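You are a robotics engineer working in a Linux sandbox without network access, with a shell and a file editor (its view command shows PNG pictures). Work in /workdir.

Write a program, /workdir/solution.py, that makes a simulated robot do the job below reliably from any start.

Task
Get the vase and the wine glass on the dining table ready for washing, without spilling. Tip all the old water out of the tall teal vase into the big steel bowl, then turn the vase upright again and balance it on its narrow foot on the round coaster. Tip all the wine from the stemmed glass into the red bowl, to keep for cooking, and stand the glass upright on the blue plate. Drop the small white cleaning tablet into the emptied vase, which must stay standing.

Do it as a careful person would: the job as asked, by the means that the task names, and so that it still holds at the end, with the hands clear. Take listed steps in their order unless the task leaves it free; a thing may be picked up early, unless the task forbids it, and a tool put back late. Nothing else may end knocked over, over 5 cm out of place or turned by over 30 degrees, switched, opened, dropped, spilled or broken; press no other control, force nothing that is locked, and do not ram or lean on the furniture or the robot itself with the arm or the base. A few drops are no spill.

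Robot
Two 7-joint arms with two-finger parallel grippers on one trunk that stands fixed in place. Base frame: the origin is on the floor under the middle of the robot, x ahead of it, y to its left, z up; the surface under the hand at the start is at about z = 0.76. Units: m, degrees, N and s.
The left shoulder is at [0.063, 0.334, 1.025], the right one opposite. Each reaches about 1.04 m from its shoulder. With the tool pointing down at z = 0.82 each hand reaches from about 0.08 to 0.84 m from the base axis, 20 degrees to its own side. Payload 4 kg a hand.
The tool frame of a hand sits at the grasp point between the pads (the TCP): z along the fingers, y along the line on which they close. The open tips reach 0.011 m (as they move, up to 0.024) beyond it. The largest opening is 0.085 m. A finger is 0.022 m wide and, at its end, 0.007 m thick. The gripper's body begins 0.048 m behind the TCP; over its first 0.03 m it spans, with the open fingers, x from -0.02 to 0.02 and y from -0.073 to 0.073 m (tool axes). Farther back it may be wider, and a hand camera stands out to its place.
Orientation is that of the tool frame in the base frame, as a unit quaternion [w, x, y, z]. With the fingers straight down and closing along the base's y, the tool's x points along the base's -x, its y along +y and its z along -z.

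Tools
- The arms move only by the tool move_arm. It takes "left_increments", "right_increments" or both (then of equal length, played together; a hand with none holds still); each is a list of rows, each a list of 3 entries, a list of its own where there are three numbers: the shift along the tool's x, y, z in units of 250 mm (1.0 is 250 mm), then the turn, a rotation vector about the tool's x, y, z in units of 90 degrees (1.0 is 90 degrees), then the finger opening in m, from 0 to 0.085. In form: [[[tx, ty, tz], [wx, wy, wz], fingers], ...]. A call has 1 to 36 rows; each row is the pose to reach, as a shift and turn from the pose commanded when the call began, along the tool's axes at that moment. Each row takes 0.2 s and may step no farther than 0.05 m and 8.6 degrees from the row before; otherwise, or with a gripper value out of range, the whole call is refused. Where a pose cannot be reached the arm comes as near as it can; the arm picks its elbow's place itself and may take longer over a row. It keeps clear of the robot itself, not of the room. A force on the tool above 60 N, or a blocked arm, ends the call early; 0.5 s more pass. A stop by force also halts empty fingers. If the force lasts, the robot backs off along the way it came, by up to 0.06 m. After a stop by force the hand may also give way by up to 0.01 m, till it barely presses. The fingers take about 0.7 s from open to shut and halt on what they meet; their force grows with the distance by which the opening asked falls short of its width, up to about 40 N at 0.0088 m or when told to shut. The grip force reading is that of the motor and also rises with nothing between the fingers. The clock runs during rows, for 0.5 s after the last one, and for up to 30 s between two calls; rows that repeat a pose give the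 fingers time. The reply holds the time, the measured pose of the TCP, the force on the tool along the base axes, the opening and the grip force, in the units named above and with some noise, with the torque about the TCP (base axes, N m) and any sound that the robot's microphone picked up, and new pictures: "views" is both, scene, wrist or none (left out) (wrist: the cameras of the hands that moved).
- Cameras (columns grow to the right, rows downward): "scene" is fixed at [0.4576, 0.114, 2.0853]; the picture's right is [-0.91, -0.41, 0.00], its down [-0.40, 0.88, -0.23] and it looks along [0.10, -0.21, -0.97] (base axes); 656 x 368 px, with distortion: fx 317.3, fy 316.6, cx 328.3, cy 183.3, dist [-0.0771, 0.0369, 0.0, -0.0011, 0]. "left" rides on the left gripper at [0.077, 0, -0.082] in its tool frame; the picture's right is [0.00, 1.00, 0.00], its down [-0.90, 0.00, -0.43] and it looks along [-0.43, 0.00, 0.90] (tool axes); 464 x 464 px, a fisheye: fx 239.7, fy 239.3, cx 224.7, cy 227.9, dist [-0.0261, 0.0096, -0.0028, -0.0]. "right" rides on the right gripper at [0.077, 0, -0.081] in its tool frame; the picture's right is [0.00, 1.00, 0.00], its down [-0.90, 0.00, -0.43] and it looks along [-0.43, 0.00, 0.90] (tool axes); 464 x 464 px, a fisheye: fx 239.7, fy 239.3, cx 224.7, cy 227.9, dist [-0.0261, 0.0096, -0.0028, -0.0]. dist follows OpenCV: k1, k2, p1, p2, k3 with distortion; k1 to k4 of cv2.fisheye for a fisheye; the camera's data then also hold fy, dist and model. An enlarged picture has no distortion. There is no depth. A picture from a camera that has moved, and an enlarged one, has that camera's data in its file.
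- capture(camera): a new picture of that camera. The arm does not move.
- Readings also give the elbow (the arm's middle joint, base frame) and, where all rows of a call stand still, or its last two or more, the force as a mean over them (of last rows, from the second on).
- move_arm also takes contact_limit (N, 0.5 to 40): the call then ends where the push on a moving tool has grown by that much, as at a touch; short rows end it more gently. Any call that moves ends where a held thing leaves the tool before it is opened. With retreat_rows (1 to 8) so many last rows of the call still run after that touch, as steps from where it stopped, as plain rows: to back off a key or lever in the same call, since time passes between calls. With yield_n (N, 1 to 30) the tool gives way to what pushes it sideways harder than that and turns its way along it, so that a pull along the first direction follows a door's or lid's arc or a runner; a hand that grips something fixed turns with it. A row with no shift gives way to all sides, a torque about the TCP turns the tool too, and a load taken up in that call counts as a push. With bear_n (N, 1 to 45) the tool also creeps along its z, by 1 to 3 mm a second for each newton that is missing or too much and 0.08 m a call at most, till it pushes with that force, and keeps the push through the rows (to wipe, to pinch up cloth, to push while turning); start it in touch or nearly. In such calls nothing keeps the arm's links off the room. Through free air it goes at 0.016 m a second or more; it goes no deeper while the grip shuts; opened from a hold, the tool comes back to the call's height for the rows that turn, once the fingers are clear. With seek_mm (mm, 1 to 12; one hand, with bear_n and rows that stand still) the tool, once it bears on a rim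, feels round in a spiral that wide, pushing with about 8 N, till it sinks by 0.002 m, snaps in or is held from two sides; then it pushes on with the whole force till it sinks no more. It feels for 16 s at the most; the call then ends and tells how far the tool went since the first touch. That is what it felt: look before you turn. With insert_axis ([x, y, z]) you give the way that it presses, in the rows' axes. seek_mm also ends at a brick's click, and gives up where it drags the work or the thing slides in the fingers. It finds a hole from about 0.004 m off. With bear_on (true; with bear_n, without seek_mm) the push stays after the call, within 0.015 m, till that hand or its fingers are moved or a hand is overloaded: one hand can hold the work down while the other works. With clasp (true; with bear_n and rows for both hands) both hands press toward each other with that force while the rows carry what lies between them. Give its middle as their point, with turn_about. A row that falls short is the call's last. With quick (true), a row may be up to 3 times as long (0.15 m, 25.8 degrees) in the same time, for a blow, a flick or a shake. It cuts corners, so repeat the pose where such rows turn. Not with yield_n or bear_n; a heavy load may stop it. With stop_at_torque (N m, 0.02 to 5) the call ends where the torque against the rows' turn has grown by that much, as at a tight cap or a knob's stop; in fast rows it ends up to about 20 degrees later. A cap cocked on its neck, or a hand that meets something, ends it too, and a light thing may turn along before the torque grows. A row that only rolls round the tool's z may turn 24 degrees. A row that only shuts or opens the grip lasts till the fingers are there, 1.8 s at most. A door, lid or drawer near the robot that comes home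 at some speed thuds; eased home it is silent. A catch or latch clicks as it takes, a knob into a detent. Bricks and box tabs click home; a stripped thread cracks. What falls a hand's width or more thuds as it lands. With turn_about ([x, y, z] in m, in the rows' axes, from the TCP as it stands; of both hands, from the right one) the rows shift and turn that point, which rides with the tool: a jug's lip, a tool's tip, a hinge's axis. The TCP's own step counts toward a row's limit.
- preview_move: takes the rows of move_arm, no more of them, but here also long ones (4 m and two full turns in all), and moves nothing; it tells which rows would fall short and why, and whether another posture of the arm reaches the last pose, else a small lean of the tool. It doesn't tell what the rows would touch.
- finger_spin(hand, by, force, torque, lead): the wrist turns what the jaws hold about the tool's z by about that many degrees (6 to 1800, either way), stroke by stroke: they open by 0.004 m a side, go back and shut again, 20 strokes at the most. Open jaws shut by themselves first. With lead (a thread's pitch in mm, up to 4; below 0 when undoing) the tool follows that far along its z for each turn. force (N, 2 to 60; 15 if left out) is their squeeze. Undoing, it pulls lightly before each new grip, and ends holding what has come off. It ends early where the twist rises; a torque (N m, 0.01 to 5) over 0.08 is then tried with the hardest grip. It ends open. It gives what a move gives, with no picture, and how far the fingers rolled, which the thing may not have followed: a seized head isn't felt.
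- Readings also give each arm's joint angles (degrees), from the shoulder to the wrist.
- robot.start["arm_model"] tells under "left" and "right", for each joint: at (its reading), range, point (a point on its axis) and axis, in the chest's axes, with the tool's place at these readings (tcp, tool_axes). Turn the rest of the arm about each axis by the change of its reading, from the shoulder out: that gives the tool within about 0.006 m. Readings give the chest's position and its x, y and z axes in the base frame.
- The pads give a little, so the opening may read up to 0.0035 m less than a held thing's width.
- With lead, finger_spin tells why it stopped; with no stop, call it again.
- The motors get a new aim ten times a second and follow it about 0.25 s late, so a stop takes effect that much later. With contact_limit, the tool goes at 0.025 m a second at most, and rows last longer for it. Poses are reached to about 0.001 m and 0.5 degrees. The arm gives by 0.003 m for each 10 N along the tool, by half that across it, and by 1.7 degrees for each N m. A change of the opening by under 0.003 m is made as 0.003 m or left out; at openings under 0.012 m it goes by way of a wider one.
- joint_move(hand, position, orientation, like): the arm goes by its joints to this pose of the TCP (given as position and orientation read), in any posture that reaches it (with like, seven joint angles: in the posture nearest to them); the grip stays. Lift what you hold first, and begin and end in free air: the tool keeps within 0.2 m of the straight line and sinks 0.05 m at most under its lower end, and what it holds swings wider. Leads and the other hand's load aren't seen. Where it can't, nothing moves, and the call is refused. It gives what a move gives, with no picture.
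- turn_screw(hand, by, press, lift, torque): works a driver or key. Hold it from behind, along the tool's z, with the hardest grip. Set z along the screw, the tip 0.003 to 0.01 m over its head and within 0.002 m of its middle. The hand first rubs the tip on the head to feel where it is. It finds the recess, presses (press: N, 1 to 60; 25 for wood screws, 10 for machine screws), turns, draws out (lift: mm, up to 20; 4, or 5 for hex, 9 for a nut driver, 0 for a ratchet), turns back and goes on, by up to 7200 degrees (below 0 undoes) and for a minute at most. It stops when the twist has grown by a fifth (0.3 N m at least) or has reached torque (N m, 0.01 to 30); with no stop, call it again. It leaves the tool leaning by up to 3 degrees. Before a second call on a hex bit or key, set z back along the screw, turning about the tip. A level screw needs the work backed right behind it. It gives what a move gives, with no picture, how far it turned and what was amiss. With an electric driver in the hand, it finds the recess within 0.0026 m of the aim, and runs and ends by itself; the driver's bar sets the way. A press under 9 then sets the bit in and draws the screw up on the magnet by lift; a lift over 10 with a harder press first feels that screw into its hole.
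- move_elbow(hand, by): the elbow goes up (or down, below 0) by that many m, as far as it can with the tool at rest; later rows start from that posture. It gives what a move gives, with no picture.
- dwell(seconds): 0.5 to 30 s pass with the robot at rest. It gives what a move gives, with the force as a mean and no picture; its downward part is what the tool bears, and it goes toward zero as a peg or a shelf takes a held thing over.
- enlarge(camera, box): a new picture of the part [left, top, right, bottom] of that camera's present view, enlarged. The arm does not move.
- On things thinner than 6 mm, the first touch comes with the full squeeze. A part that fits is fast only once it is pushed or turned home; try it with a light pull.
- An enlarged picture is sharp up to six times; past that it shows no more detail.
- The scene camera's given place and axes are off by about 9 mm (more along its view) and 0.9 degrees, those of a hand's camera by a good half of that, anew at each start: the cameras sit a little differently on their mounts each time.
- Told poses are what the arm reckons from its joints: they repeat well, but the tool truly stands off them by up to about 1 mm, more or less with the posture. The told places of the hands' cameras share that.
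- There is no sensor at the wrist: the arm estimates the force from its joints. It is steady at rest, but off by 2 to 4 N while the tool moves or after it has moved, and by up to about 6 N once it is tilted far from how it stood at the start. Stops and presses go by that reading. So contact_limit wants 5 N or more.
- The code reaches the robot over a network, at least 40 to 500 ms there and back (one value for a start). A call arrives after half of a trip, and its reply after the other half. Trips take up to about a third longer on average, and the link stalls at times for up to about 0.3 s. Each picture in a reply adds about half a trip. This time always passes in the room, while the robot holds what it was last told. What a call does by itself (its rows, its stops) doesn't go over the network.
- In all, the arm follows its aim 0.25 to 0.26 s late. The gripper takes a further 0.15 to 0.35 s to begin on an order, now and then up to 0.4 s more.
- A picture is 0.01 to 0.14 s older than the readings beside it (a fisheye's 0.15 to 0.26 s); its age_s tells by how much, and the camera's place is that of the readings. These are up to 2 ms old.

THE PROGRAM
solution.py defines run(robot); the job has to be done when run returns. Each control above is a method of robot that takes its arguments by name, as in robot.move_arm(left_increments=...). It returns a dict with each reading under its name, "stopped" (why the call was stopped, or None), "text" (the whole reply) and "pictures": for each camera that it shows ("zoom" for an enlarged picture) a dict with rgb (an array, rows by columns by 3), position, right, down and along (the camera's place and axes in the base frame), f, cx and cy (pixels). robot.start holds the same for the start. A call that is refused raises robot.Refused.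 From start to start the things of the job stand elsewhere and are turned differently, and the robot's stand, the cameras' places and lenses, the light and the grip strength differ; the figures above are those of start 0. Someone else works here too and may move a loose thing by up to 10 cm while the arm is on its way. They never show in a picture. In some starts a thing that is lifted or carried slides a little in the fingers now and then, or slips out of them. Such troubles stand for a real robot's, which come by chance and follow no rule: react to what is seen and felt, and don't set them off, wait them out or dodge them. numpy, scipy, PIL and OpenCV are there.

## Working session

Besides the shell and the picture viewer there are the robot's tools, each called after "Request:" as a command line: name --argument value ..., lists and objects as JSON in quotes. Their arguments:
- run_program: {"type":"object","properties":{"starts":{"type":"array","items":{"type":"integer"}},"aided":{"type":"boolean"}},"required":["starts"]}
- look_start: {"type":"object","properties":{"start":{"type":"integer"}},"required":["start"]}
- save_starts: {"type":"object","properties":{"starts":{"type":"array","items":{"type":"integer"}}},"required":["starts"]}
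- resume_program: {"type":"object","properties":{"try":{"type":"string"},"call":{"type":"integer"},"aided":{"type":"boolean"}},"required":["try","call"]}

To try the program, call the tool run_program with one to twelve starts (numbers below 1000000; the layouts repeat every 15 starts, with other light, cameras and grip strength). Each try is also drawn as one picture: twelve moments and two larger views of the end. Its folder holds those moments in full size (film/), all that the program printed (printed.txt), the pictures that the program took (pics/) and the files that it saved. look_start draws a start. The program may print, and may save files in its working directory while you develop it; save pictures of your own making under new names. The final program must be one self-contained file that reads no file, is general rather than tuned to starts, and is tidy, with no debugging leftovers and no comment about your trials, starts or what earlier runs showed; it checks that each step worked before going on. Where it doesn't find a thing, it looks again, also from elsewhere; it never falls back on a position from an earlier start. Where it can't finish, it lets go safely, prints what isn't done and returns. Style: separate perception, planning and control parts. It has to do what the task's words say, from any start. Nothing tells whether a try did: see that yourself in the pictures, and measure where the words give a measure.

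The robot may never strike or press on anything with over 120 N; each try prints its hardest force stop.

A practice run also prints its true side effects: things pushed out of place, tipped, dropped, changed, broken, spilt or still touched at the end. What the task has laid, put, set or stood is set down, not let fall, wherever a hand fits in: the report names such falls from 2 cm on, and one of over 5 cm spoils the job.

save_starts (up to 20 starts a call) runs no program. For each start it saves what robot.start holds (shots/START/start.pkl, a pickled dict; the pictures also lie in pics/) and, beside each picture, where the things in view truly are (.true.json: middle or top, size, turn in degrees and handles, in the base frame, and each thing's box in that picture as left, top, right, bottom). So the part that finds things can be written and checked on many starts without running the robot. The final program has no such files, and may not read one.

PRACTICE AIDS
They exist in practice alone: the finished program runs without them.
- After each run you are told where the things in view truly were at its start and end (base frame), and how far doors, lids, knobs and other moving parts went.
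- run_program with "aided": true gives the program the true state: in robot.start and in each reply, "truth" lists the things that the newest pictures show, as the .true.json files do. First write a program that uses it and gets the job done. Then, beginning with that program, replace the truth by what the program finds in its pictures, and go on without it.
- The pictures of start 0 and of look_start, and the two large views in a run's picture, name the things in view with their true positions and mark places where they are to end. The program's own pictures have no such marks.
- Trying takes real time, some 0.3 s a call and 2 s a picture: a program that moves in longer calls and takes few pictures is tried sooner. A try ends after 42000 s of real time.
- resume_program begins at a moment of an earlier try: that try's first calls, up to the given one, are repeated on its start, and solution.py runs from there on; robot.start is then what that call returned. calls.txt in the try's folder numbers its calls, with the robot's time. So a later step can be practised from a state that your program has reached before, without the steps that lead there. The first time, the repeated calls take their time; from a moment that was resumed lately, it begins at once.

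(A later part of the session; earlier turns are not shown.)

```bash
cd /workdir && cat src/d_plan.py
```

```text
# Upright cylinders (x, y, radius, top): the table, the robot's mast, and the borders of the
# working area, beyond which chairs and other things stand.
SURROUNDINGS = [(0.7, 0, 5.0, TABLE_Z), (-0.08, 0, 0.05, 2.0),
                (5.96, 0, 5.0, 1.05), (0.8, 1.64, 1.0, 1.0), (0.8, -1.82, 1.0, 1.0)]
STANDOFF = 0.085
BACK_OFF = 0.065
HOVER = 0.1
TRAVEL_Z = TABLE_Z + 0.42
CEILING_Z = 1.64
SUPPORT_HEIGHT = 0.06
TIP_REACH = 0.023
LENS = shift(0.077, 0, -0.082)
HELPER_BACK = shift(-0.03, 0, -0.08)
SHORTLIST = 8


@dataclass(frozen=True)
class Chore:
    """How a vessel is held and emptied, and where it ends."""
    vessel: Shape
    bowl: Shape
    stand: Shape
    grip_height: float
    grip_width: float
    pitches: tuple
    full_tilt: float
    two_handed: bool
    leeway: float


# The vase is held by its neck, and the glass under its belly, where it rests on the pads.
WATER = Chore(VASE, STEEL_BOWL, COASTER, grip_height=0.274, grip_width=0.078,
              pitches=(0,), full_tilt=120, two_handed=True, leeway=0.012)
WINE = Chore(GLASS, RED_BOWL, PLATE, grip_height=0.114, grip_width=0.072,
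             pitches=(0,), full_tilt=125, two_handed=False, leeway=0.025)


class Hold:
    """A hand on a vessel, which may have slid some way through the fingers."""

    def __init__(self, hand, chore, pitch):
        self.hand, self.chore, self.pitch = hand, chore, pitch
        self.slide = 0.0

    @property
    def tool(self):
        """The tool's pose in a frame under the foot, with x up along the axis."""
        return shift(self.chore.grip_height + self.slide, 0, 0.002) @ turn("y", -self.pitch)

    @property
    def load(self):
        """Spheres in the tool frame that cover the vessel."""
        return place_spheres(np.linalg.inv(self.tool), vessel_spheres(self.chore.vessel))

    def foot(self, pose):
        """The vessel's pose, with z along its axis, for a pose of the tool."""
        return pose @ np.linalg.inv(heading(0, 0, 0, 0) @ self.tool)


@dataclass
class Pour:
    """A vessel's poses at a series of tilts, and the hands' poses in the vessel's frame."""
    tilts: np.ndarray
    vessel: np.ndarray
    tools: dict

    def start(self, hand):
        return self.vessel[0] @ self.tools[hand]

    def tilt_at(self, hand, pose):
        return self.tilts[np.argmin([pose_gap(pose, step)[1] for step in self.vessel @ self.tools[hand]])]

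    def paths(self, first, last):
        """The hands' paths from one tilt to another."""
        i, j = (np.argmin(abs(self.tilts - tilt)) for tilt in (first, last))
        steps = np.linspace(i, j, max(2, abs(i - j) + 1)).round().astype(int)
        return {hand: self.vessel[steps] @ tool for hand, tool in self.tools.items()}


@dataclass
class Carry:
    """A loaded hand's path, the joint angles at its end, and its merit with what is to follow."""
    path: np.ndarray
    joints: np.ndarray
    merit: float


def vessel_spheres(shape):
    """Rings of points on a vessel's wall, in its own frame."""
    height, angle = grid(np.linspace(0, shape.height, 6), np.radians(np.arange(0, 360, 45)))
    radius = shape.radius(height)
    return np.column_stack([height, radius * np.cos(angle), radius * np.sin(angle),
                            np.full(len(height), 0.004)])


def offsets(spheres, cylinders):
    """How far each sphere's centre is outside each cylinder's wall, and above its top."""
    beside = np.linalg.norm(spheres[..., None, :2] - cylinders[:, :2], axis=-1) - cylinders[:, 2]
    return beside, spheres[..., None, 2] - cylinders[:, 3]


def clearance(spheres, cylinders):
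    beside, above = offsets(spheres, cylinders)
    distance = np.where((beside > 0) & (above > 0), np.hypot(beside, above), np.maximum(beside, above))
    return (distance - spheres[..., None, 3]).min((-1, -2))


def rise_needed(spheres, cylinders, gap):
    """How far the spheres must be raised together to pass over the cylinders by that gap."""
    beside, above = offsets(spheres, cylinders)
    room = (spheres[..., None, 3] + gap) ** 2 - np.maximum(beside, 0) ** 2
    return np.where(room > 0, np.sqrt(abs(room)) - above, -np.inf).max((-1, -2))


def separation(a, b):
    distance = np.linalg.norm(a[..., :, None, :3] - b[..., None, :, :3], axis=-1)
    return (distance - a[..., :, None, 3] - b[..., None, :, 3]).min((-1, -2))


def merit(joint_margin, free_space, arms_apart=1.0):
    """Above 0 where a motion is possible; about 1 where it is comfortable in every respect."""
    terms = np.broadcast_arrays((joint_margin - 3) / 17, free_space / 0.04, (arms_apart - 0.01) / 0.05)
    return np.tanh(np.min(terms, 0) * 1.5) + 0.05 * np.tanh(np.array(terms) / 2).mean(0) - 0.05


def best_carry(carries, sequels):
    """The carry that is best together with the merit of its sequel, and its index."""
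    merits = np.array([[carry.merit for carry in carries], sequels])
    merits = 0.8 * merits.min(0) + 0.2 * merits.mean(0)
    best = np.argmax(merits)
    return Carry(carries[best].path, carries[best].joints, merits[best]), best


def straight(start, goal, steps):
    return np.array([blend(start, goal, share) for share in np.linspace(0, 1, steps)])


def at_height(pose, z):
    return shift(0, 0, z - pose[..., 2, 3]) @ pose


def rest_pose(hand):
    """Where a hand waits: out of the other's way, with a clear view of the table."""
    return heading(0.42, 0.45 * outward(hand) - 0.04, TABLE_Z + 0.53, -25 * outward(hand), 52)


class Planner:
    """Chooses poses and paths from the places of the things and the arms' joint angles."""

    def __init__(self, start, places, joints):
        self.arms = {hand: Kinematics(start, hand) for hand in HANDS}
        self.places = places
        self.joints = joints

    def obstacles(self, without=None):
        things = [(*place[:2, 3], shape.widest, place[2, 3] + shape.height + 0.004)
                  for shape, place in self.places.items() if shape is not without]
        pedestals = [(*arm.shoulder[:2], 0.05, arm.shoulder[2]) for arm in self.arms.values()]
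        return np.array(things + pedestals + SURROUNDINGS)

    def rate(self, hand, track, without, fingers=OPEN_FINGERS, parts=slice(None)):
        """The merit of each of a batch of joint tracks, while the other arm is at rest."""
        arm, idle = self.arms[hand], self.arms[other(hand)]
        spheres = arm.spheres(track, fingers)
        apart = separation(spheres, idle.spheres(idle.posture(rest_pose(other(hand)), 1), OPEN_FINGERS))
        room = clearance(spheres[..., parts, :], self.obstacles(without))
        return merit(arm.margin(track).min(-1), room.min(-1), apart.min(-1))

    def rate_poses(self, hand, poses, without, bend=-1, fingers=OPEN_FINGERS):
        return self.rate(hand, self.arms[hand].posture(poses, bend), without, fingers)

    def above(self, hand, pose, bend):
        """Joint angles, well within their limits, that put the hand high over a pose."""
        arm = self.arms[hand]
        raised = at_height(pose, max(pose[2, 3], TRAVEL_Z))
        joints = arm.posture(raised, bend)
        if arm.margin(joints) > 5:
            joints = arm.follow(joints, raised[None, None])[0, 0]
        joints[3] = max(joints[3], 25)
        joints[5] = bend * max(abs(joints[5]), 15)
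        return np.clip(joints, arm.low + 5, arm.high - 5)

    def joint_route(self, hand, goal):
        """Postures to pass through to the goal, clear of the things and of the other arm."""
        arm, start = self.arms[hand], self.joints(hand)
        swing, lean, elbow = grid((0, -20, 20), (0, -10, -20, -30, 10), (0, 15, 30, -15))
        detours = np.zeros((len(lean), 7))
        detours[:, [0, 1, 3]] = np.column_stack([swing, lean, elbow])
        shares = np.linspace(0, 1, 21)[1:-1, None]
        tracks = start + (goal - start) * shares + detours[:, None] * (1 - abs(2 * shares - 1))
        spheres = arm.spheres(tracks, OPEN_FINGERS)
        idle = self.arms[other(hand)].spheres(self.joints(other(hand)), OPEN_FINGERS)
        room = np.min([clearance(spheres, self.obstacles()), separation(spheres, idle),
                       CEILING_Z + 0.05 - (spheres[..., 2] + spheres[..., 3]).max(-1)], (0, 2))
        middles = (start + goal) / 2 + detours
        room[(middles[:, 3] > arm.high[3] - 5) | (middles[:, 3] < 20)] = -1
        best = np.argmax(np.minimum(room, 0.05) - 1e-4 * abs(detours).sum(1))
        return [middles[best], goal] if detours[best].any() else [goal]

    def carries(self, hold, joints, goals):
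        """For each goal, the best way there: up, round the shoulder over the things, and down."""
        arm, vessel = self.arms[hold.hand], hold.chore.vessel
        start, shoulder = arm.forward(joints)[0], shift(*arm.shoulder)
        bulge, lift = grid((0, 0.08, 0.16, -0.08), (0, 0.08, 0.16))
        shares = np.linspace(0, 1, 21)
        bulges = shift(np.outer(bulge, np.sin(np.pi * shares)))
        arcs = []
        for goal in goals:
            wrists = np.linalg.inv(shoulder) @ [start, goal] @ shift(z=-WRIST_BACK)
            swings = np.degrees(np.arctan2(wrists[:, 1, 3], wrists[:, 0, 3]))
            local = [blend(*turn("z", -swings) @ wrists, share) for share in shares]
            arc = shoulder @ turn("z", np.linspace(*swings, len(shares))) @ bulges @ local
            arcs.append(at_height(arc @ shift(z=WRIST_BACK), max(start[2, 3], goal[2, 3])))
        spheres = hand_spheres(np.array(arcs), np.vstack([OPEN_FINGERS, hold.load]))
        rise = np.maximum(0, rise_needed(spheres, self.obstacles(vessel), 0.03).max(-1)) + lift
        arcs = shift(z=rise)[:, :, None] @ arcs
        paths = np.array([[np.concatenate([straight(start, arc[0], 5), arc, straight(arc[-1], goal, 5)])
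                           for arc in variants] for goal, variants in zip(goals, arcs)])
        tracks = arm.follow(joints, np.concatenate(paths), rounds=2).reshape(*paths.shape[:3], 7)
        merits = self.rate(hold.hand, tracks, vessel, parts=LINKS) - 0.3 * abs(bulge) - 0.8 * rise
        return [Carry(paths[i, j], tracks[i, j, -1], merits[i, j] + 0.3) for i, j in enumerate(merits.argmax(1))]

    def side_poses(self, hold, place, stand_back):
        """Tool poses on the vessel standing at a place, best first, with their merits."""
        poses = heading(*place[:3, 3], np.arange(-140, 141, 5)) @ hold.tool
        back = poses @ shift(z=-stand_back)
        stages = np.stack([poses, back, shift(z=0.12) @ poses, shift(z=0.06) @ back], 1)
        merits = self.rate_poses(hold.hand, stages, hold.chore.vessel)
        order = np.argsort(-merits)
        return poses[order], merits[order]

    def approach(self, hold):
        """Poses that lead from above, by way of the vessel's side, to the grip."""
        vessel = hold.chore.vessel
        grip = self.side_poses(hold, self.places[vessel], STANDOFF)[0][0]
        stages = grip @ shift(z=np.array([-STANDOFF, -0.05, 0, 0]))
        return [at_height(stages[0], self.places[vessel][2, 3] + vessel.height + 0.07), *stages]

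    def on_stand(self, chore):
        return self.places[chore.stand] @ shift(z=chore.stand.floor)

    def free_spot(self, vessel, near):
        """The nearest place on the table with room for the vessel."""
        x, y = grid(np.arange(0.38, 0.76, 0.02), np.arange(-0.5, 0.4, 0.02))
        spots = np.column_stack([x, y, np.full((len(x), 2), (TABLE_Z, vessel.widest))])
        cylinders = self.obstacles(vessel)
        room = clearance(spots[:, None], cylinders[cylinders[:, 3] > TABLE_Z])
        best = np.argmax(10 * np.minimum(room, 0.06) - np.hypot(x - near[0, 3], y - near[1, 3]))
        return shift(x[best], y[best], TABLE_Z)

    def lookouts(self, hand, place, bend):
        """Poses from which a free hand's camera sees a place, each from another side."""
        yaw, dip = grid(np.arange(-120, 121, 40), (55, 75, 95))
        poses = (heading(*place[:3, 3], yaw, dip) @ shift(z=-0.46 / np.sin(np.radians(dip)))
                 @ turn("y", 15))
        arm, busy = self.arms[hand], self.arms[other(hand)]
        joints = arm.posture(poses, bend)
        spheres = arm.spheres(joints, OPEN_FINGERS)
        merits = merit(arm.margin(joints), clearance(spheres, self.obstacles()),
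                       separation(spheres, busy.spheres(self.joints(other(hand)), OPEN_FINGERS)) - 0.03)
        sides = np.arange(0, len(poses), 3) + merits.reshape(-1, 3).argmax(1)
        return [poses[i] for i in sorted(sides, key=lambda i: -merits[i])[:3] if merits[i] > 0.2]

    def choose_hold(self, chore, emptied):
        """The hand and the slant of the grip that suit all the steps which are still to come."""
        def worth(hold):
            grips, grip_merits = self.side_poses(hold, self.places[chore.vessel], STANDOFF)
            joints, merits = self.arms[hold.hand].posture(grips[0], -1), [grip_merits[0]]
            if not emptied:
                carry = self.pour(hold, joints)[0]
                joints, merits = carry.joints, merits + [carry.merit]
            merits.append(self.carry_over(hold, joints, self.on_stand(chore)).merit)
            return min(merits) + 0.1 * sum(merits)
        return max((Hold(hand, chore, pitch) for hand in HANDS for pitch in chore.pitches), key=worth)

    def carry_over(self, hold, joints, place):
        """The way that brings the vessel a little above the place where it is to stand."""
        poses = self.side_poses(hold, place, BACK_OFF)[0][:SHORTLIST]
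        carries = self.carries(hold, joints, shift(z=HOVER) @ poses)
        endings = np.stack([poses, poses @ shift(z=-BACK_OFF)], 1)
        tracks = self.arms[hold.hand].follow([carry.joints for carry in carries], endings)
        return best_carry(carries, self.rate(hold.hand, tracks, hold.chore.vessel))[0]

    def pour_poses(self, hold, tilts, yaw, side, short, skew):
        """The vessel tipping sideways over the bowl, as low as it can, and the hands on it.

        One hand turns the vessel about its lip. A heavy vessel turns about the other hand's shut
        fingers instead, which lie across under its body and bear most of its weight.
        """
        chore, vessel = hold.chore, hold.chore.vessel
        tools = {hold.hand: hold.tool @ shift(np.zeros_like(side))}
        pivot_height, pivot_out = vessel.height, vessel.rim
        if chore.two_handed:
            pivot_height, pivot_out = SUPPORT_HEIGHT, vessel.radius(SUPPORT_HEIGHT) + FINGER_HALF_WIDTH
            tools[other(hold.hand)] = (shift(pivot_height, side * pivot_out) @ turn("y", 180 - skew)
                                       @ turn("z", -90 * side) @ shift(z=0.001))
        to_bowl = (vessel.height - pivot_height) * np.sin(np.radians(np.maximum(tilts, 90))) + short[:, None]
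        poses = (heading(*self.places[chore.bowl][:2, 3], 0, yaw)[:, None] @ shift(y=-side[:, None] * to_bowl)
                 @ turn("z", side[:, None] * tilts) @ shift(-pivot_height, -side * pivot_out)[:, None])
        spheres = [place_spheres(poses, vessel_spheres(vessel))]
        for hand, tool in tools.items():
            fingers = OPEN_FINGERS if hand == hold.hand else SHUT_FINGERS
            spheres.append(hand_spheres(poses @ tool[:, None], fingers))
        heights = rise_needed(np.concatenate(spheres, -2), self.obstacles(vessel), 0.022)
        if chore.two_handed:
            waiting = hand_spheres(poses[:, 0] @ tools[other(hold.hand)] @ HELPER_BACK, SHUT_FINGERS)
            heights[:, 0] = np.maximum(heights[:, 0], rise_needed(waiting, self.obstacles(vessel), 0.025))
        return poses, heights, tools

    def rate_pours(self, hold, options, joints=None):
        """The merits of ways of pouring: easy on the arms, and low over the bowl."""
        chore, tilts = hold.chore, np.linspace(0, hold.chore.full_tilt, 7)
        poses, heights, tools = self.pour_poses(hold, tilts, *options)
        poses = shift(z=heights) @ poses
        arm, paths = self.arms[hold.hand], poses @ hold.tool
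        track = arm.follow(arm.posture(paths[:, 0], -1) if joints is None else joints, paths)
        if chore.two_handed:
            helper, paths = self.arms[other(hold.hand)], poses @ tools[other(hold.hand)][:, None]
            paths = np.concatenate([paths[:, :1] @ HELPER_BACK, paths], 1)
            helping = helper.follow(helper.posture(paths[:, 0], -1), paths)
            bodies = arm.spheres(track, OPEN_FINGERS), helper.spheres(helping[:, 1:], SHUT_FINGERS)
            links = np.concatenate([body[..., LINKS, :] for body in bodies], -2)
            merits = merit(np.minimum(arm.margin(track).min(1), helper.margin(helping).min(1)),
                           clearance(links, self.obstacles(chore.vessel)).min(1), separation(*bodies).min(1))
        else:
            merits = self.rate(hold.hand, track, chore.vessel, parts=LINKS)
        mouth = (poses[:, -3:] @ shift(chore.vessel.height))[..., 2, 3].mean(1)
        fall = mouth - TABLE_Z - chore.bowl.height
        return np.where(merits > 0, merits * np.exp(-3 * (fall - 0.08) - options[2]), merits)

    def pour(self, hold, joints):
        """The best way of pouring, and the way to its beginning."""
        chore = hold.chore
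        short, skews = np.array([0.2, 0.35]) * chore.bowl.rim, (-12, 0, 12) if chore.two_handed else (0,)
        options = np.array(grid(np.arange(-120, 121, 10), (1, -1), short, skews))
        options = options[:, np.argsort(-self.rate_pours(hold, options))[:SHORTLIST]]
        tilts = np.linspace(0, chore.full_tilt, 61)
        poses, heights, tools = self.pour_poses(hold, tilts, *options)
        heights = ndimage.gaussian_filter1d(ndimage.maximum_filter1d(heights, 7), 2.5, mode="nearest")
        poses = shift(z=heights) @ poses
        carries = self.carries(hold, joints, poses[:, 0] @ hold.tool)
        carry, best = best_carry(carries, self.rate_pours(hold, options, [carry.joints for carry in carries]))
        return carry, Pour(tilts, poses[best], {hand: tool[best] for hand, tool in tools.items()})

    def tablet_approach(self):
        """The hand for the tablet, poses that lead to the grip, and the width between the pads."""
        quarter, pitch = grid(np.arange(4), (90, 80, 70, 60, 50))
        tips = 0.003 + FINGER_HALF_WIDTH * np.cos(np.radians(pitch))
        grips = self.places[TABLET] @ heading(0, 0, tips, 90 * quarter, pitch) @ shift(z=-TIP_REACH)
        stages = grips[:, None] @ shift(z=np.array([-0.08, -0.03, 0, 0]))
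        checked = np.concatenate([stages, shift(z=np.array([0.08, 0.16])) @ stages[:, :1]], 1)
        options = []
        for hand in HANDS:
            merits = self.rate_poses(hand, checked, TABLET, 1, NO_FINGERS)
            merits *= np.where(merits > 0, 1 - (90 - pitch) / 200 - 0.08 * (quarter % 2), 1)
            best = np.argmax(merits)
            options.append((min(merits[best], self.tablet_drop(hand)[1]),
                            hand, stages[best], TABLET_SIZE[1 - quarter[best] % 2]))
        return max(options, key=lambda option: option[0])[1:]

    def tablet_drop(self, hand):
        """Poses that bring the camera and then the fingertips over the vase's mouth, and their merit."""
        yaw, pitch = grid(np.arange(-90, 91, 15), (90, 75, 60, 45, 30))
        tips = VASE.height + 0.01 + 0.015 * np.cos(np.radians(pitch))
        poses = self.places[VASE] @ heading(0, 0, tips, yaw, pitch) @ shift(z=0.004 - TIP_REACH)
        peering = shift(*(self.places[VASE] - poses @ LENS)[:, :2, 3].T, 0.06) @ poses
        stages = np.stack([peering, shift(z=0.03) @ poses, poses], 1)
        merits = self.rate_poses(hand, stages, None, 1, NO_FINGERS)
        best = np.argmax(merits - (90 - pitch) / 300 - abs(yaw) / 2000)
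        return stages[best], merits[best]
```

```bash
cd /workdir && cat src/e_rig.py src/c_kin.py
```

```text
# ======================================================================================
# Control
# ======================================================================================

# Speeds as (metres, degrees) per row.
FREE = (0.035, 7.0)
CARRY = (0.02, 4.0)
CAREFUL = (0.008, 2.0)
FEEL = (0.002, 1.0)
MAX_ROWS = 36
# Up to this tilt nothing runs out.
DRY_TILT = 50
SLIDE_LIMIT = 0.012
TABLET_OPENING = 0.06
ROUNDS = 16


class Lost(Failed):
    """The held thing has left the fingers."""


class Moved(Failed):
    """A thing is no longer where the plan has it."""


class Missing(Failed):
    """A thing does not show from any side."""


class Refused(Failed):
    """The robot would not begin a move."""


class Stopped(Failed):
    """A move has ended early, on a touch."""


class Rig:
    """The robot's calls in terms of poses, and its latest readings."""

    def __init__(self, robot):
        self.robot = robot
        self.readings = robot.start
        self.fingers = {hand: OPEN for hand in HANDS}

    def read(self, hand, name):
        return np.array(self.readings[f"{hand}_{name}"])

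    def joints(self, hand):
        return self.read(hand, "joint angles")

    def pose(self, hand):
        return tool_pose(self.readings, hand)

    def twist(self, hand):
        """The torque on the tool about the line of its fingers."""
        return self.read(hand, "wrist_torque") @ self.pose(hand)[:3, 2]

    def grips(self, hand):
        """Whether something keeps the fingers from closing as far as they were told to."""
        return self.read(hand, "opening") > self.fingers[hand] + 0.002

    def call(self, name, **arguments):
        """Makes a call that moves or waits, and raises if it did not run to its end."""
        try:
            self.readings = getattr(self.robot, name)(**arguments)
        except self.robot.Refused as refusal:
            raise Refused(f"{name} was refused: {refusal}") from refusal
        stopped = self.readings["stopped"]
        if stopped:
            raise (Lost if "left the tool" in stopped else Stopped)(stopped)

    def wait(self, seconds):
        self.call("dwell", seconds=seconds)

    def send(self, steps, **options):
        """Plays rows; steps holds each hand's poses relative to its present aim."""
        for hand, poses in steps.items():
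            options[f"{hand}_increments"] = [
                [(pose[:3, 3] / 0.25).tolist(), (rotation_between(np.eye(4), pose) / 90).tolist(),
                 self.fingers[hand]] for pose in poses]
        self.call("move_arm", **options)

    def follow(self, paths, speed, **options):
        """Moves one hand, or both in step, along paths that begin where the hands are."""
        gaps = [[pose_gap(a, b) for a, b in zip(path, path[1:])] for path in paths.values()]
        clock = np.append(0, np.cumsum((np.array(gaps) / speed).max((0, 2)) + 1e-6))

        def pose_at(path, moment):
            index = min(np.interp(moment, clock, np.arange(len(clock))), len(clock) - 1 - 1e-9)
            return blend(path[int(index)], path[int(index) + 1], index % 1)

        marks = np.linspace(0, clock[-1], 2 + int(clock[-1] / (MAX_ROWS - 4)))
        for begin, end in zip(marks, marks[1:]):
            count = np.arange(1, np.ceil(end - begin) + 4)
            paces = np.minimum(np.minimum(count, count[::-1]), 4)
            moments = begin + (end - begin) * np.cumsum(paces) / paces.sum()
            self.send({hand: np.linalg.inv(pose_at(path, begin)) @ [pose_at(path, m) for m in moments]
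                       for hand, path in paths.items()}, **options)
            for hand, path in paths.items():
                distance, angle = pose_gap(self.pose(hand), pose_at(path, end))
                if distance > 0.015 or angle > 5:
                    raise Failed(f"the {hand} hand fell short by {distance:.3f} m and {angle:.0f} degrees")

    def move(self, hand, goal, speed, **options):
        self.follow({hand: [self.pose(hand), goal]}, speed, **options)

    def feel(self, hand, goal):
        """Moves slowly towards the goal until the hand pushes on something; tells whether it did."""
        try:
            self.move(hand, goal, FEEL, contact_limit=6)
        except Stopped:
            return True
        return False

    def grip(self, hand, opening):
        """Sets the fingers, waits until they rest, and returns their opening."""
        self.fingers[hand] = float(opening)
        self.send({hand: [np.eye(4)] * 3})
        return float(self.read(hand, "opening"))

    def swing(self, hand, arm, goal, splits=3):
        """Goes to a posture by the joints; a swing that the robot refuses is made in pieces."""
        start, pose = self.joints(hand), arm.forward(goal)[0]
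        orientation = np.roll(Rotation.from_matrix(pose[:3, :3]).as_quat(), 1)
        try:
            self.call("joint_move", hand=hand, position=pose[:3, 3].tolist(),
                      orientation=orientation.tolist(), like=goal.tolist())
        except Refused:
            if splits:
                self.swing(hand, arm, (start + goal) / 2, splits - 1)
                self.swing(hand, arm, goal, splits - 1)
            else:
                self.follow({hand: arm.forward(np.linspace(start, goal, 6))[0]}, FREE)

# ======================================================================================
# Planning
# ======================================================================================

# Spheres (x, y, z, radius) in the tool frame that cover the wrist, the gripper and its camera.
HAND_SPHERES = np.array([
    (0, 0, -0.31, 0.052), (0, 0, -0.26, 0.045), (0, 0, -0.21, 0.043), (0, 0, -0.16, 0.043),
    (0, 0, -0.115, 0.043), (-0.035, 0, -0.098, 0.027), (0.08, 0, -0.095, 0.022),
    (0.06, 0.028, -0.148, 0.028), (0.06, -0.028, -0.148, 0.028), (0, 0, -0.072, 0.027),
    (0, 0.048, -0.068, 0.027), (0, -0.048, -0.068, 0.027)])
NO_FINGERS = np.zeros((0, 4))
SHUT_FINGERS = np.array([(0, 0, 0.01, 0.016), (0, 0, -0.025, 0.027)])
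OPEN_FINGERS = np.array([(0, side * y, z, radius) for side in (1, -1)
                         for y, z, radius in ((0.048, -0.002, 0.016), (0.056, -0.035, 0.021))])
# Those of an arm's spheres that cover the upper arm and the forearm.
LINKS = slice(9)
# Degrees that the last joint gains at its limit because the elbow then swings along.
ELBOW_RELIEF = np.array([0, 0, 0, 0, 0, 0, 7])


class Kinematics:
    """One arm, whose joints turn about z, y, z, y, z, y, z when it stands straight up."""

    def __init__(self, start, hand):
        model = start["arm_model"][hand]
        frame = shift(*start["chest position"])
        frame[:3, :3] = np.transpose(start["chest axes"])
        points, self.signs = [], []
        for reading, point, axis in zip(model["at"], model["point"], model["axis"]):
            points.append(transform(frame, [point])[0])
            self.signs.append(np.sign(sum(frame[:3, :3] @ axis)))
            undo = np.eye(4)
            undo[:3, :3] = Rotation.from_rotvec(-reading * np.array(axis), degrees=True).as_matrix()
            frame = frame @ shift(*point) @ undo @ shift(*-np.array(point))
        tool = shift(*model["tcp"])
        tool[:3, :3] = Rotation.from_matrix(np.transpose(model["tool_axes"])).as_matrix()
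        self.tool = shift(*-points[-1]) @ frame @ tool
        self.links = np.diff(points, axis=0, prepend=np.zeros((1, 3)))
        self.shoulder = np.append(points[0][:2], points[1][2])
        self.upper_arm, self.forearm = points[3][2] - points[1][2], points[5][2] - points[3][2]
        self.low, self.high = np.transpose(model["range"])

    def forward(self, joints):
        """The tool's pose, and each joint's place and axis, for joint angles (..., 7)."""
        frame, points, axes = np.eye(4), [], []
        for i, name in enumerate("zyzyzyz"):
            frame = frame @ shift(*self.links[i]) @ turn(name, self.signs[i] * joints[..., i])
            points.append(frame[..., :3, 3])
            axes.append(self.signs[i] * frame[..., :3, "xyz".index(name)])
        return frame @ self.tool, np.stack(points, -2), np.stack(axes, -2)

    def posture(self, poses, bend):
        """Rough joint angles with the elbow on top and the wrist bent up (-1) or down (1)."""
        wrist = poses[..., :3, 3] - WRIST_BACK * poses[..., :3, 2] - self.shoulder
        a, b, span = self.upper_arm, self.forearm, np.linalg.norm(wrist, axis=-1)
        elbow = np.arccos(np.clip((span ** 2 - a * a - b * b) / (2 * a * b), -1, 1))
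        lean = np.arccos(wrist[..., 2] / span) - np.arctan2(b * np.sin(elbow), a + b * np.cos(elbow))
        swing = np.arctan2(wrist[..., 1], wrist[..., 0])
        forearm = turn("y", -np.degrees(lean + elbow)) @ turn("z", -np.degrees(swing))
        rest = (forearm @ poses)[..., :3, :3] @ self.tool[:3, :3].T
        angles = (swing, lean, np.zeros_like(lean), elbow,
                  np.arctan2(bend * rest[..., 1, 2], bend * rest[..., 0, 2]),
                  bend * np.arccos(np.clip(rest[..., 2, 2], -1, 1)),
                  np.arctan2(bend * rest[..., 2, 1], -bend * rest[..., 2, 0]))
        return np.degrees(np.stack(angles, -1)) * self.signs

    def follow(self, joints, paths, rounds=4):
        """The joint angles along paths (n, steps, 4, 4), each joint moving as little as it can."""
        joints = np.broadcast_to(joints, (len(paths), 7))
        track = []
        for goal in np.swapaxes(paths, 0, 1):
            for _ in range(rounds):
                pose, points, axes = self.forward(joints)
                twist = np.cross(pose[:, :3, :3], goal[:, :3, :3], axis=1).sum(-1) / 2
                error = np.hstack([goal[:, :3, 3] - pose[:, :3, 3], twist])[..., None]
                effect = np.concatenate([np.cross(axes, pose[:, None, :3, 3] - points), axes], -1)
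                normal = np.swapaxes(effect, 1, 2) @ effect + 1e-4 * np.eye(6)
                step = np.degrees(effect @ np.linalg.solve(normal, error))[..., 0]
                joints = joints + step / np.maximum(1, abs(step).max(1, keepdims=True) / 15)
            track.append(joints)
        return np.stack(track, 1)

    def margin(self, joints):
        """Degrees to the nearest joint limit, to a stretched elbow or to a straight wrist."""
        to_limit = (np.minimum(joints - self.low, self.high - joints) + ELBOW_RELIEF).min(-1)
        return np.minimum(to_limit, np.minimum(joints[..., 3] - 20, abs(joints[..., 5]) - 5))

    def spheres(self, joints, fingers):
        """Spheres that cover the arm from the middle of the upper arm to the fingertips."""
        pose, points, _ = self.forward(joints)
        shoulder, elbow, wrist = (points[..., i, None, :] for i in (1, 3, 5))
        centres = np.concatenate([
            shoulder + (elbow - shoulder) * np.linspace(0.4, 1, 5)[:, None],
            elbow + (wrist - elbow) * np.linspace(0.2, 0.8, 4)[:, None]], -2)
        links = np.concatenate([centres, np.full(centres.shape[:-1] + (1,), 0.055)], -1)
        return np.concatenate([links, hand_spheres(pose, fingers)], -2)


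def place_spheres(poses, spheres):
    centres = transform(poses, spheres[:, :3])
    return np.concatenate([centres, np.broadcast_to(spheres[:, 3:], centres.shape[:-1] + (1,))], -1)


def hand_spheres(poses, fingers):
    return place_spheres(poses, np.vstack([HAND_SPHERES, fingers]))
```

```bash
cd /workdir && cat src/b_perception.py
```

```text
# ======================================================================================
# Perception
# ======================================================================================

# The part of the table within reach, as the ranges of x and y.
AREA = ((0.22, 1.12), (-0.8, 0.64))
GRAIN_PIXEL = 0.002
PATCH = 22
CONTOUR_POINTS = 48
PEAKS = 4
GLIMPSE = 0.06
CLEAR_SIGHT = 0.2
# How far each camera may sit from where it is said to: three shifts, then three turns.
MOUNT_SPREAD = np.repeat([(0.004, 0.4), (0.004, 0.4), (0.012, 0.7)], 3, axis=1)


class View:
    """One picture and the camera that took it."""

    def __init__(self, camera, picture, mounts):
        self.camera, self.picture, self.mounts = camera, picture, mounts
        self.told_pose = shift(*picture["position"])
        self.told_pose[:3, :3] = np.transpose([picture[axis] for axis in ("right", "down", "along")])
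        self.planes = cv2.split(np.asarray(picture["rgb"], np.float32))

    @property
    def pose(self):
        return self.told_pose @ self.mounts[self.camera]

    def project(self, points):
        """The columns and rows at which points (..., 3) appear; far outside where the lens can't see."""
        pose, lens = self.pose.astype(np.float32), self.picture
        x, y, z = np.moveaxis((points.astype(np.float32) - pose[:3, 3]) @ pose[:3, :3], -1, 0)
        radius = np.hypot(x, y) + 1e-9
        angle = np.arctan2(radius, z)
        k = [float(term) for term in lens["dist"]]
        if lens["model"] == "fisheye":
            seen, square = angle < 1.04, angle ** 2
            scale = angle / radius * (1 + square * (k[0] + square * (k[1] + square * (k[2] + square * k[3]))))
            u, v = x * scale, y * scale
        else:
            seen = angle < 1.0
            x, y = x / np.maximum(z, 0.1), y / np.maximum(z, 0.1)
            square = x * x + y * y
            scale = 1 + square * (k[0] + square * (k[1] + square * k[4])) + 2 * (k[2] * y + k[3] * x)
            u, v = x * scale + k[3] * square, y * scale + k[2] * square
        return (np.where(seen, lens["f"] * u + lens["cx"], -999).astype(np.float32),
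                np.where(seen, lens["fy"] * v + lens["cy"], -999).astype(np.float32))

    def on_table(self, rays):
        """Where rays, given in the camera's frame, meet the table."""
        eye, rays = self.pose[:3, 3], rays @ self.pose[:3, :3].T
        return eye[:2] + rays[:, :2] * (TABLE_Z - eye[2]) / rays[:, 2:]

    def sample(self, spots):
        """Red, green and blue at the spots (columns, rows); NaN outside the picture."""
        return np.array([cv2.remap(plane, *spots, cv2.INTER_LINEAR, borderValue=np.nan) for plane in self.planes])


def nudge(change):
    """The pose for a small change: three shifts, then three turns."""
    x, y, z, roll, pitch, yaw = np.moveaxis(change, -1, 0)
    return shift(x, y, z) @ turn("z", yaw) @ turn("y", pitch) @ turn("x", roll)


def table_points(columns, rows):
    """The places on the table of pixels of a picture of its grain."""
    x, y = AREA[0][0] + GRAIN_PIXEL * columns, AREA[1][0] + GRAIN_PIXEL * rows
    return np.stack(np.broadcast_arrays(x, y, TABLE_Z), -1)


def grain(view):
    """The table's wood grain as if seen from straight above, and where the view shows it."""
    columns, rows = (np.arange((high - low) / GRAIN_PIXEL) for low, high in AREA)
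    red, green, blue = np.nan_to_num(view.sample(view.project(table_points(columns, rows[:, None]))))
    wood = (red > 110) & (green > 0.72 * red) & (green < 1.05 * red) & (blue < 0.97 * green)
    wood = cv2.erode(cv2.medianBlur(wood.astype(np.uint8), 9), np.ones((7, 7))).astype(np.float32)
    shade = np.log(blue + green + 20) * wood
    detail = shade - wood * cv2.GaussianBlur(shade, (0, 0), 5) / (cv2.GaussianBlur(wood, (0, 0), 5) + 1e-6)
    return cv2.GaussianBlur(np.tanh(15 * detail), (0, 0), 1), cv2.blur(wood, (2 * PATCH, 2 * PATCH)) > 0.85


def match_grain(first, second, reach):
    """Pairs (n, 2, 3) of table places at which two pictures of the grain show the same patch."""
    pairs, border = [], PATCH + reach
    usable = (first[1] & second[1])[border:-border:PATCH, border:-border:PATCH]
    for row, column in border + PATCH * np.argwhere(usable):
        fit = cv2.matchTemplate(second[0][row - border:row + border, column - border:column + border],
                                first[0][row - PATCH:row + PATCH, column - PATCH:column + PATCH],
                                cv2.TM_CCOEFF_NORMED)
        i, j = np.unravel_index(fit.argmax(), fit.shape)
        if fit[i, j] > 0.55 and 0 < min(i, j) and max(i, j) < 2 * reach:
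            down, right = ((c - a) / (4 * b - 2 * a - 2 * c + 1e-9)
                           for a, b, c in (fit[i - 1:i + 2, j], fit[i, j - 1:j + 2]))
            pairs.append([(column, row), (column + j + right - reach, row + i + down - reach)])
    return table_points(*np.moveaxis(np.reshape(pairs, (-1, 2, 2)), -1, 0))


def pad_rays(views, lens):
    """Where a hand's camera sees the edges of its open pads, in its own frame."""
    spans = OPEN / 2 + np.arange(-0.008, 0.008, 0.0002)
    points = np.stack(np.broadcast_arrays(-FINGER_HALF_WIDTH, [spans, -spans], -0.012), -1)
    points = transform(np.linalg.inv(lens @ views[0].mounts[views[0].camera]), points)
    brightness = sum(view.sample(view.project(transform(view.pose, points))).sum(0) for view in views)
    return points[(0, 1), ndimage.gaussian_filter1d(brightness, 3, order=1).argmin(1)]


def ramp(value, low, high):
    return np.clip((value - low) / (high - low), 0, 1)


def teal(red, green, blue):
    return ramp((green - red - np.maximum(0, blue - green)) / (green + 20), 0.02, 0.35)


def scarlet(red, green, blue):
    return ramp((red - green - 2 * np.maximum(0, green - blue)) / (red + 20), 0.05, 0.4)


def cobalt(red, green, blue):
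    return ramp((blue - np.maximum(red, green)) / (blue + 20), 0.0, 0.15)


def grey(red, green, blue):
    return ramp(np.maximum(abs(red - blue), abs(green - blue)) / (red + 20), 0.3, 0.15)


def wooden(red, green, blue):
    return ramp(red, 50, 80) * ramp(green / (red + 1), 0.56, 0.64) * ramp(red - blue, -5, 10)


# Each of these tells, up to 1, how much four colours across a contour look like a thing's edge.

def colour_edge(colour, deep, inside, outside, beyond):
    return np.maximum(0, colour(*inside) - colour(*outside))


def steel_edge(deep, inside, outside, beyond):
    warmer = 2 * (outside[0] - inside[0]) - (outside[2] - inside[2])
    return ramp(warmer, 10, 70) * grey(*inside) * grey(*deep) * wooden(*outside)


def coaster_edge(deep, inside, outside, beyond):
    steps = np.diff(np.log([green + blue + 10 for _, green, blue in (deep, inside, outside, beyond)]), axis=0)
    shadow = np.clip((steps[0] + steps[2]) / 2, 0, None)
    return np.clip((steps[1] - shadow) / 0.12, -0.5, 1) * wooden(*inside) * wooden(*outside) * (1 - grey(*deep))


def glass_edge(deep, inside, outside, beyond):
    contrasts = np.array([(b - a) / (a + b + 40) for a, b in ((inside, outside), (outside, beyond))])
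    edge, clutter = ramp((0.7 * abs(contrasts) + 0.3 * contrasts).mean(1), 0.03, 0.22)
    return edge - 0.8 * clutter


def tablet_edge(deep, inside, outside, beyond):
    paleness = np.array([blue / (red + 1) for red, _, blue in (inside, outside, beyond)])
    edge, glare = ramp(-np.diff(paleness, axis=0), 0.02, 0.16)
    return (edge - 0.8 * glare) * grey(*inside) * ramp(inside[1] / (outside[1] + 1), 0.6, 0.8) * wooden(*outside)


def round_contour(outline, eyes):
    """Loops of points along the silhouette of a round thing, for eyes (n, 3) in its frame.

    Either half runs up the wall where the sight grazes it, and along a circle at each bend.
    """
    heights, radii = np.float32(outline).T
    x, y, z = eyes.T[..., None]
    away, slopes = np.hypot(x, y) + 1e-6, np.diff(radii) / np.diff(heights)
    grazing = np.arccos(np.clip((radii[1:] + slopes * (z - heights[1:])) / away, -1, 1))
    angles = np.hstack([0 * x, grazing.repeat(2, 1), 0 * x + np.pi])
    heights, radii = heights.repeat(2), radii.repeat(2)
    lengths = (radii[1:] * np.maximum(0, np.diff(angles)) + 1e-7
               + np.diff(heights) * abs(np.sin(angles[:, 1:])) * away / np.hypot(away, z - heights[1:]))
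    ends = lengths.cumsum(1)
    marks = ends[:, -1:] * np.linspace(0, 1, CONTOUR_POINTS + 1, dtype=np.float32)[1::2]
    rows, piece = np.arange(len(eyes))[:, None], (marks[..., None] > ends[:, None]).sum(-1)
    rest = (ends[rows, piece] - marks) / lengths[rows, piece]
    height, radius, angle = (
        rest * values[rows, piece] + (1 - rest) * values[rows, piece + 1]
        for values in np.broadcast_arrays(heights, radii, angles))
    height, radius = np.hstack([height, height[:, ::-1]]), np.hstack([radius, radius[:, ::-1]])
    angle = np.arctan2(y, x) + np.hstack([angle, -angle[:, ::-1]])
    return np.stack([radius * np.cos(angle), radius * np.sin(angle), height], -1)


def box_contour(size, eyes):
    """The same for a box: along the lower edges of the sides that show, else the upper ones."""
    corners = np.float32([(1, 1), (-1, 1), (-1, -1), (1, -1), (1, 1)]) * size[:2] / 2
    along = np.linspace(corners[:-1], corners[1:], CONTOUR_POINTS // 4 + 1, axis=1)[:, 1::2]
    middles = along.mean(1, keepdims=True).repeat(along.shape[1], 1).reshape(-1, 2)
    height = size[2] * np.where(eyes[:, :2] @ middles.T < (middles ** 2).sum(1), 0.95, 0.25)
    return np.stack(np.broadcast_arrays(*along.reshape(-1, 2).T, height), -1).astype(np.float32)


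@dataclass(frozen=True)
class Looks:
    """How a thing is told in a picture.

    step is that of a search for it, noise the support that a view gives by chance, and inertia
    the factor by which a new place must beat the known one.
    """
    contour: object
    edge: object
    step: float = 0.016
    noise: float = 0.02
    inertia: float = 1.15


LOOKS = {
    STEEL_BOWL: Looks(partial(round_contour, STEEL_BOWL.outline[2:]), steel_edge, inertia=1.4),
    RED_BOWL: Looks(partial(round_contour, RED_BOWL.outline), partial(colour_edge, scarlet), inertia=1.4),
    PLATE: Looks(partial(round_contour, PLATE.outline), partial(colour_edge, cobalt), inertia=1.4),
    COASTER: Looks(partial(round_contour, COASTER.outline), coaster_edge, step=0.008, noise=0.06, inertia=2),
    VASE: Looks(partial(round_contour, VASE.outline), partial(colour_edge, teal)),
    GLASS: Looks(partial(round_contour, GLASS.outline[2:]), glass_edge, step=0.006, noise=0.06),
    TABLET: Looks(partial(box_contour, TABLET_SIZE), tablet_edge, step=0.008, noise=0.08),
}


def agreement(view, shape, poses, slack, pixels):
    """How well a view bears out each pose: about 1 where it shows the whole contour.

    Colours are compared across the contour, by slack (m) and some pixels to either side of it.
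    """
    poses = poses.astype(np.float32)
    eyes = ((view.pose[:3, 3] - poses[:, None, :3, 3]) @ poses[:, :3, :3])[:, 0].astype(np.float32)
    points = LOOKS[shape].contour(eyes)
    spots = np.array(view.project(transform(poses, points)))
    across = (np.roll(spots, -1, -1) - np.roll(spots, 1, -1))[::-1] * np.float32([[[-1]], [[1]]])
    area = abs((across * (spots - spots.mean(-1, keepdims=True))).sum((0, 2))) / 4
    reach = np.hypot(pixels, slack * view.picture["f"] / np.linalg.norm(points - eyes[:, None], axis=-1))
    across *= reach / (np.hypot(*across) + 1e-6)
    edges = LOOKS[shape].edge(*(view.sample(spots + side * across) for side in (-3, -1, 1, 3)))
    return np.nan_to_num(edges).mean(1).clip(0) ** 2 * ramp(area, 0, 100)


def support(views, shape, poses, slack=0.002):
    """How sure the views make it that the thing is at each pose."""
    batches = np.array_split(poses, 1 + len(poses) // 1000)
    return np.concatenate([sum(agreement(view, shape, batch, slack, 2.0) for view in views) for batch in batches])


def fit(views, shape, poses, slack=0.0005):
    """How exactly each of some neighbouring poses fits the views; near ones count most."""
    middle = transform(poses[0], [(0, 0, shape.height / 2)])
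    return sum(agreement(view, shape, poses, slack, 1.0) / np.sum((view.pose[:3, 3] - middle) ** 2)
               for view in views)


def settled(shape, poses, places):
    """The poses put on whatever lies under them, and which of them leave the other things room."""
    poses, free = poses.copy(), np.ones(len(poses), bool)
    poses[:, 2, 3] = TABLE_Z
    for thing, place in places.items():
        distance = np.linalg.norm(poses[:, :2, 3] - place[:2, 3], axis=1)
        if thing.floor and not shape.floor and shape.widest < 0.1:
            poses[distance < thing.rim, 2, 3] += thing.floor
        elif thing is not shape and (thing.widest > 0.09 or thing is VASE and not shape.floor):
            free &= distance > 0.8 * (thing.radius(shape.height) + shape.radius(thing.height))
    return poses, free


def search(views, shape, places):
    """The few places on the table that look most like the thing."""
    step = LOOKS[shape].step
    x, y = grid(*(np.arange(low, high, step) for low, high in AREA))
    if shape in places:
        near = np.hypot(x - places[shape][0, 3], y - places[shape][1, 3]) < 0.14
        x, y = x[near], y[near]
    poses, free = settled(shape, shift(x, y), places)
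    scores, peaks = support(views, shape, poses, 0.8 * step) * free, []
    for _ in range(PEAKS):
        peaks.append(scores.argmax())
        scores[np.hypot(x - x[peaks[-1]], y - y[peaks[-1]]) < 0.03] = 0
    return list(poses[peaks])


def refine(views, shape, pose, places):
    """The best fit near a pose."""
    x, y, yaw = grid(*[(0, -1, 1, -2, 2)] * 2, (0, -1, 1, -2, 2, 3) if shape is TABLET else (0,))
    for step in np.geomspace(LOOKS[shape].step / 3, 0.0004, 6):
        poses = settled(shape, shift(step * x, step * y) @ pose @ turn("z", 11000 * step * yaw), places)[0]
        pose = poses[fit(views, shape, poses, step).argmax()]
    return pose


class Eyes:
    """Takes pictures and finds the things in them."""

    def __init__(self, robot):
        self.robot = robot
        self.mounts = {camera: np.eye(4) for camera in CAMERAS}
        self.lenses = {view.camera: np.linalg.inv(tool_pose(robot.start, view.camera)) @ view.pose
                       for view in self.views_of(robot.start) if view.camera in HANDS}

    def views_of(self, reply):
        return [View(camera, picture, self.mounts) for camera, picture in reply["pictures"].items()]

    def capture(self, cameras):
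        return [view for camera in cameras for view in self.views_of(self.robot.capture(camera=camera))]

    def calibrate(self, views):
        """Finds the cameras' true mounts.

        With them all views agree on where the grain lies, and the pads stand evenly about the tool.
        """
        for reach, pad_tolerance in ((20, 0.01), (4, 0.0001)):
            grains, sightings = [grain(view) for view in views], []
            for (a, first), (b, second) in itertools.combinations(zip(views, grains), 2):
                pairs = match_grain(first, second, reach)
                sightings.append([(view, transform(np.linalg.inv(view.pose), pairs[:, side]))
                                  for side, view in enumerate((a, b))])
            pads = {hand: pad_rays([view for view in views if view.camera == hand], lens)
                    for hand, lens in self.lenses.items()}

            def misfits(shares):
                self.mounts.update(zip(CAMERAS, nudge(shares.reshape(3, 6) * MOUNT_SPREAD)))
                gaps = np.concatenate([a.on_table(first) - b.on_table(second)
                                       for (a, first), (b, second) in sightings]).ravel() / 0.002
                uneven = [transform(self.lenses[hand] @ self.mounts[hand], rays)[:, 1].mean() / pad_tolerance
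                          for hand, rays in pads.items()]
                return np.concatenate([gaps / (1 + (3 * gaps / reach) ** 2) ** 0.35, uneven, shares])

            misfits(optimize.least_squares(misfits, np.zeros(18), ftol=1e-5).x)

    def find(self, shape, views, places):
        """Where the views show the thing standing, or None if they leave that open.

        A glimpse is enough to confirm the place where it was; a new place needs a clear sight.
        """
        looks, known = LOOKS[shape], places.get(shape, np.eye(4))
        poses = np.array([known] + [refine(views, shape, pose, places)
                                    for pose in (known, *search(views, shape, places))])
        poses = poses @ turn("z", 180 * (poses[:, :3, 0] @ known[:3, 0] < 0))
        jumps = np.linalg.norm((poses - known)[:, :2, 3], axis=1) > 0.015
        chance = looks.noise * len(views) * (1 if shape in places else 2)
        scores = support(views, shape, poses) - jumps * chance
        if jumps[scores.argmax()]:
            return poses[scores.argmax()] if scores.max() > CLEAR_SIGHT else None
        if scores.max() < GLIMPSE + looks.noise or shape not in places:
            return None
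        fits = fit(views, shape, poses[~jumps])
        return poses[~jumps][fits.argmax()] if fits.max() > looks.inertia * fits[0] else known

    @staticmethod
    def measure_slide(view, gripped):
        """How far the vase has slid through the fingers from the pose in which it was gripped."""
        slides = np.arange(-0.004, 0.04, 0.001)
        return slides[fit([view], VASE, gripped @ shift(z=-slides), 0.001).argmax()]

    @staticmethod
    def sees_tablet_land(before, after, vase):
        """Whether a pale patch has come to lie in the vase between two views down its neck."""
        span = np.arange(-0.04, 0.041, 0.002)
        bottom = transform(vase, np.transpose(grid(span, span, TABLET.height))).reshape(len(span), -1, 3)
        first, second = (np.log(view.sample(view.project(bottom))[0] + 20) for view in (before, after))
        change = ndimage.median_filter(second - first, 7)
        return change.max() - np.median(change) > 0.2
```

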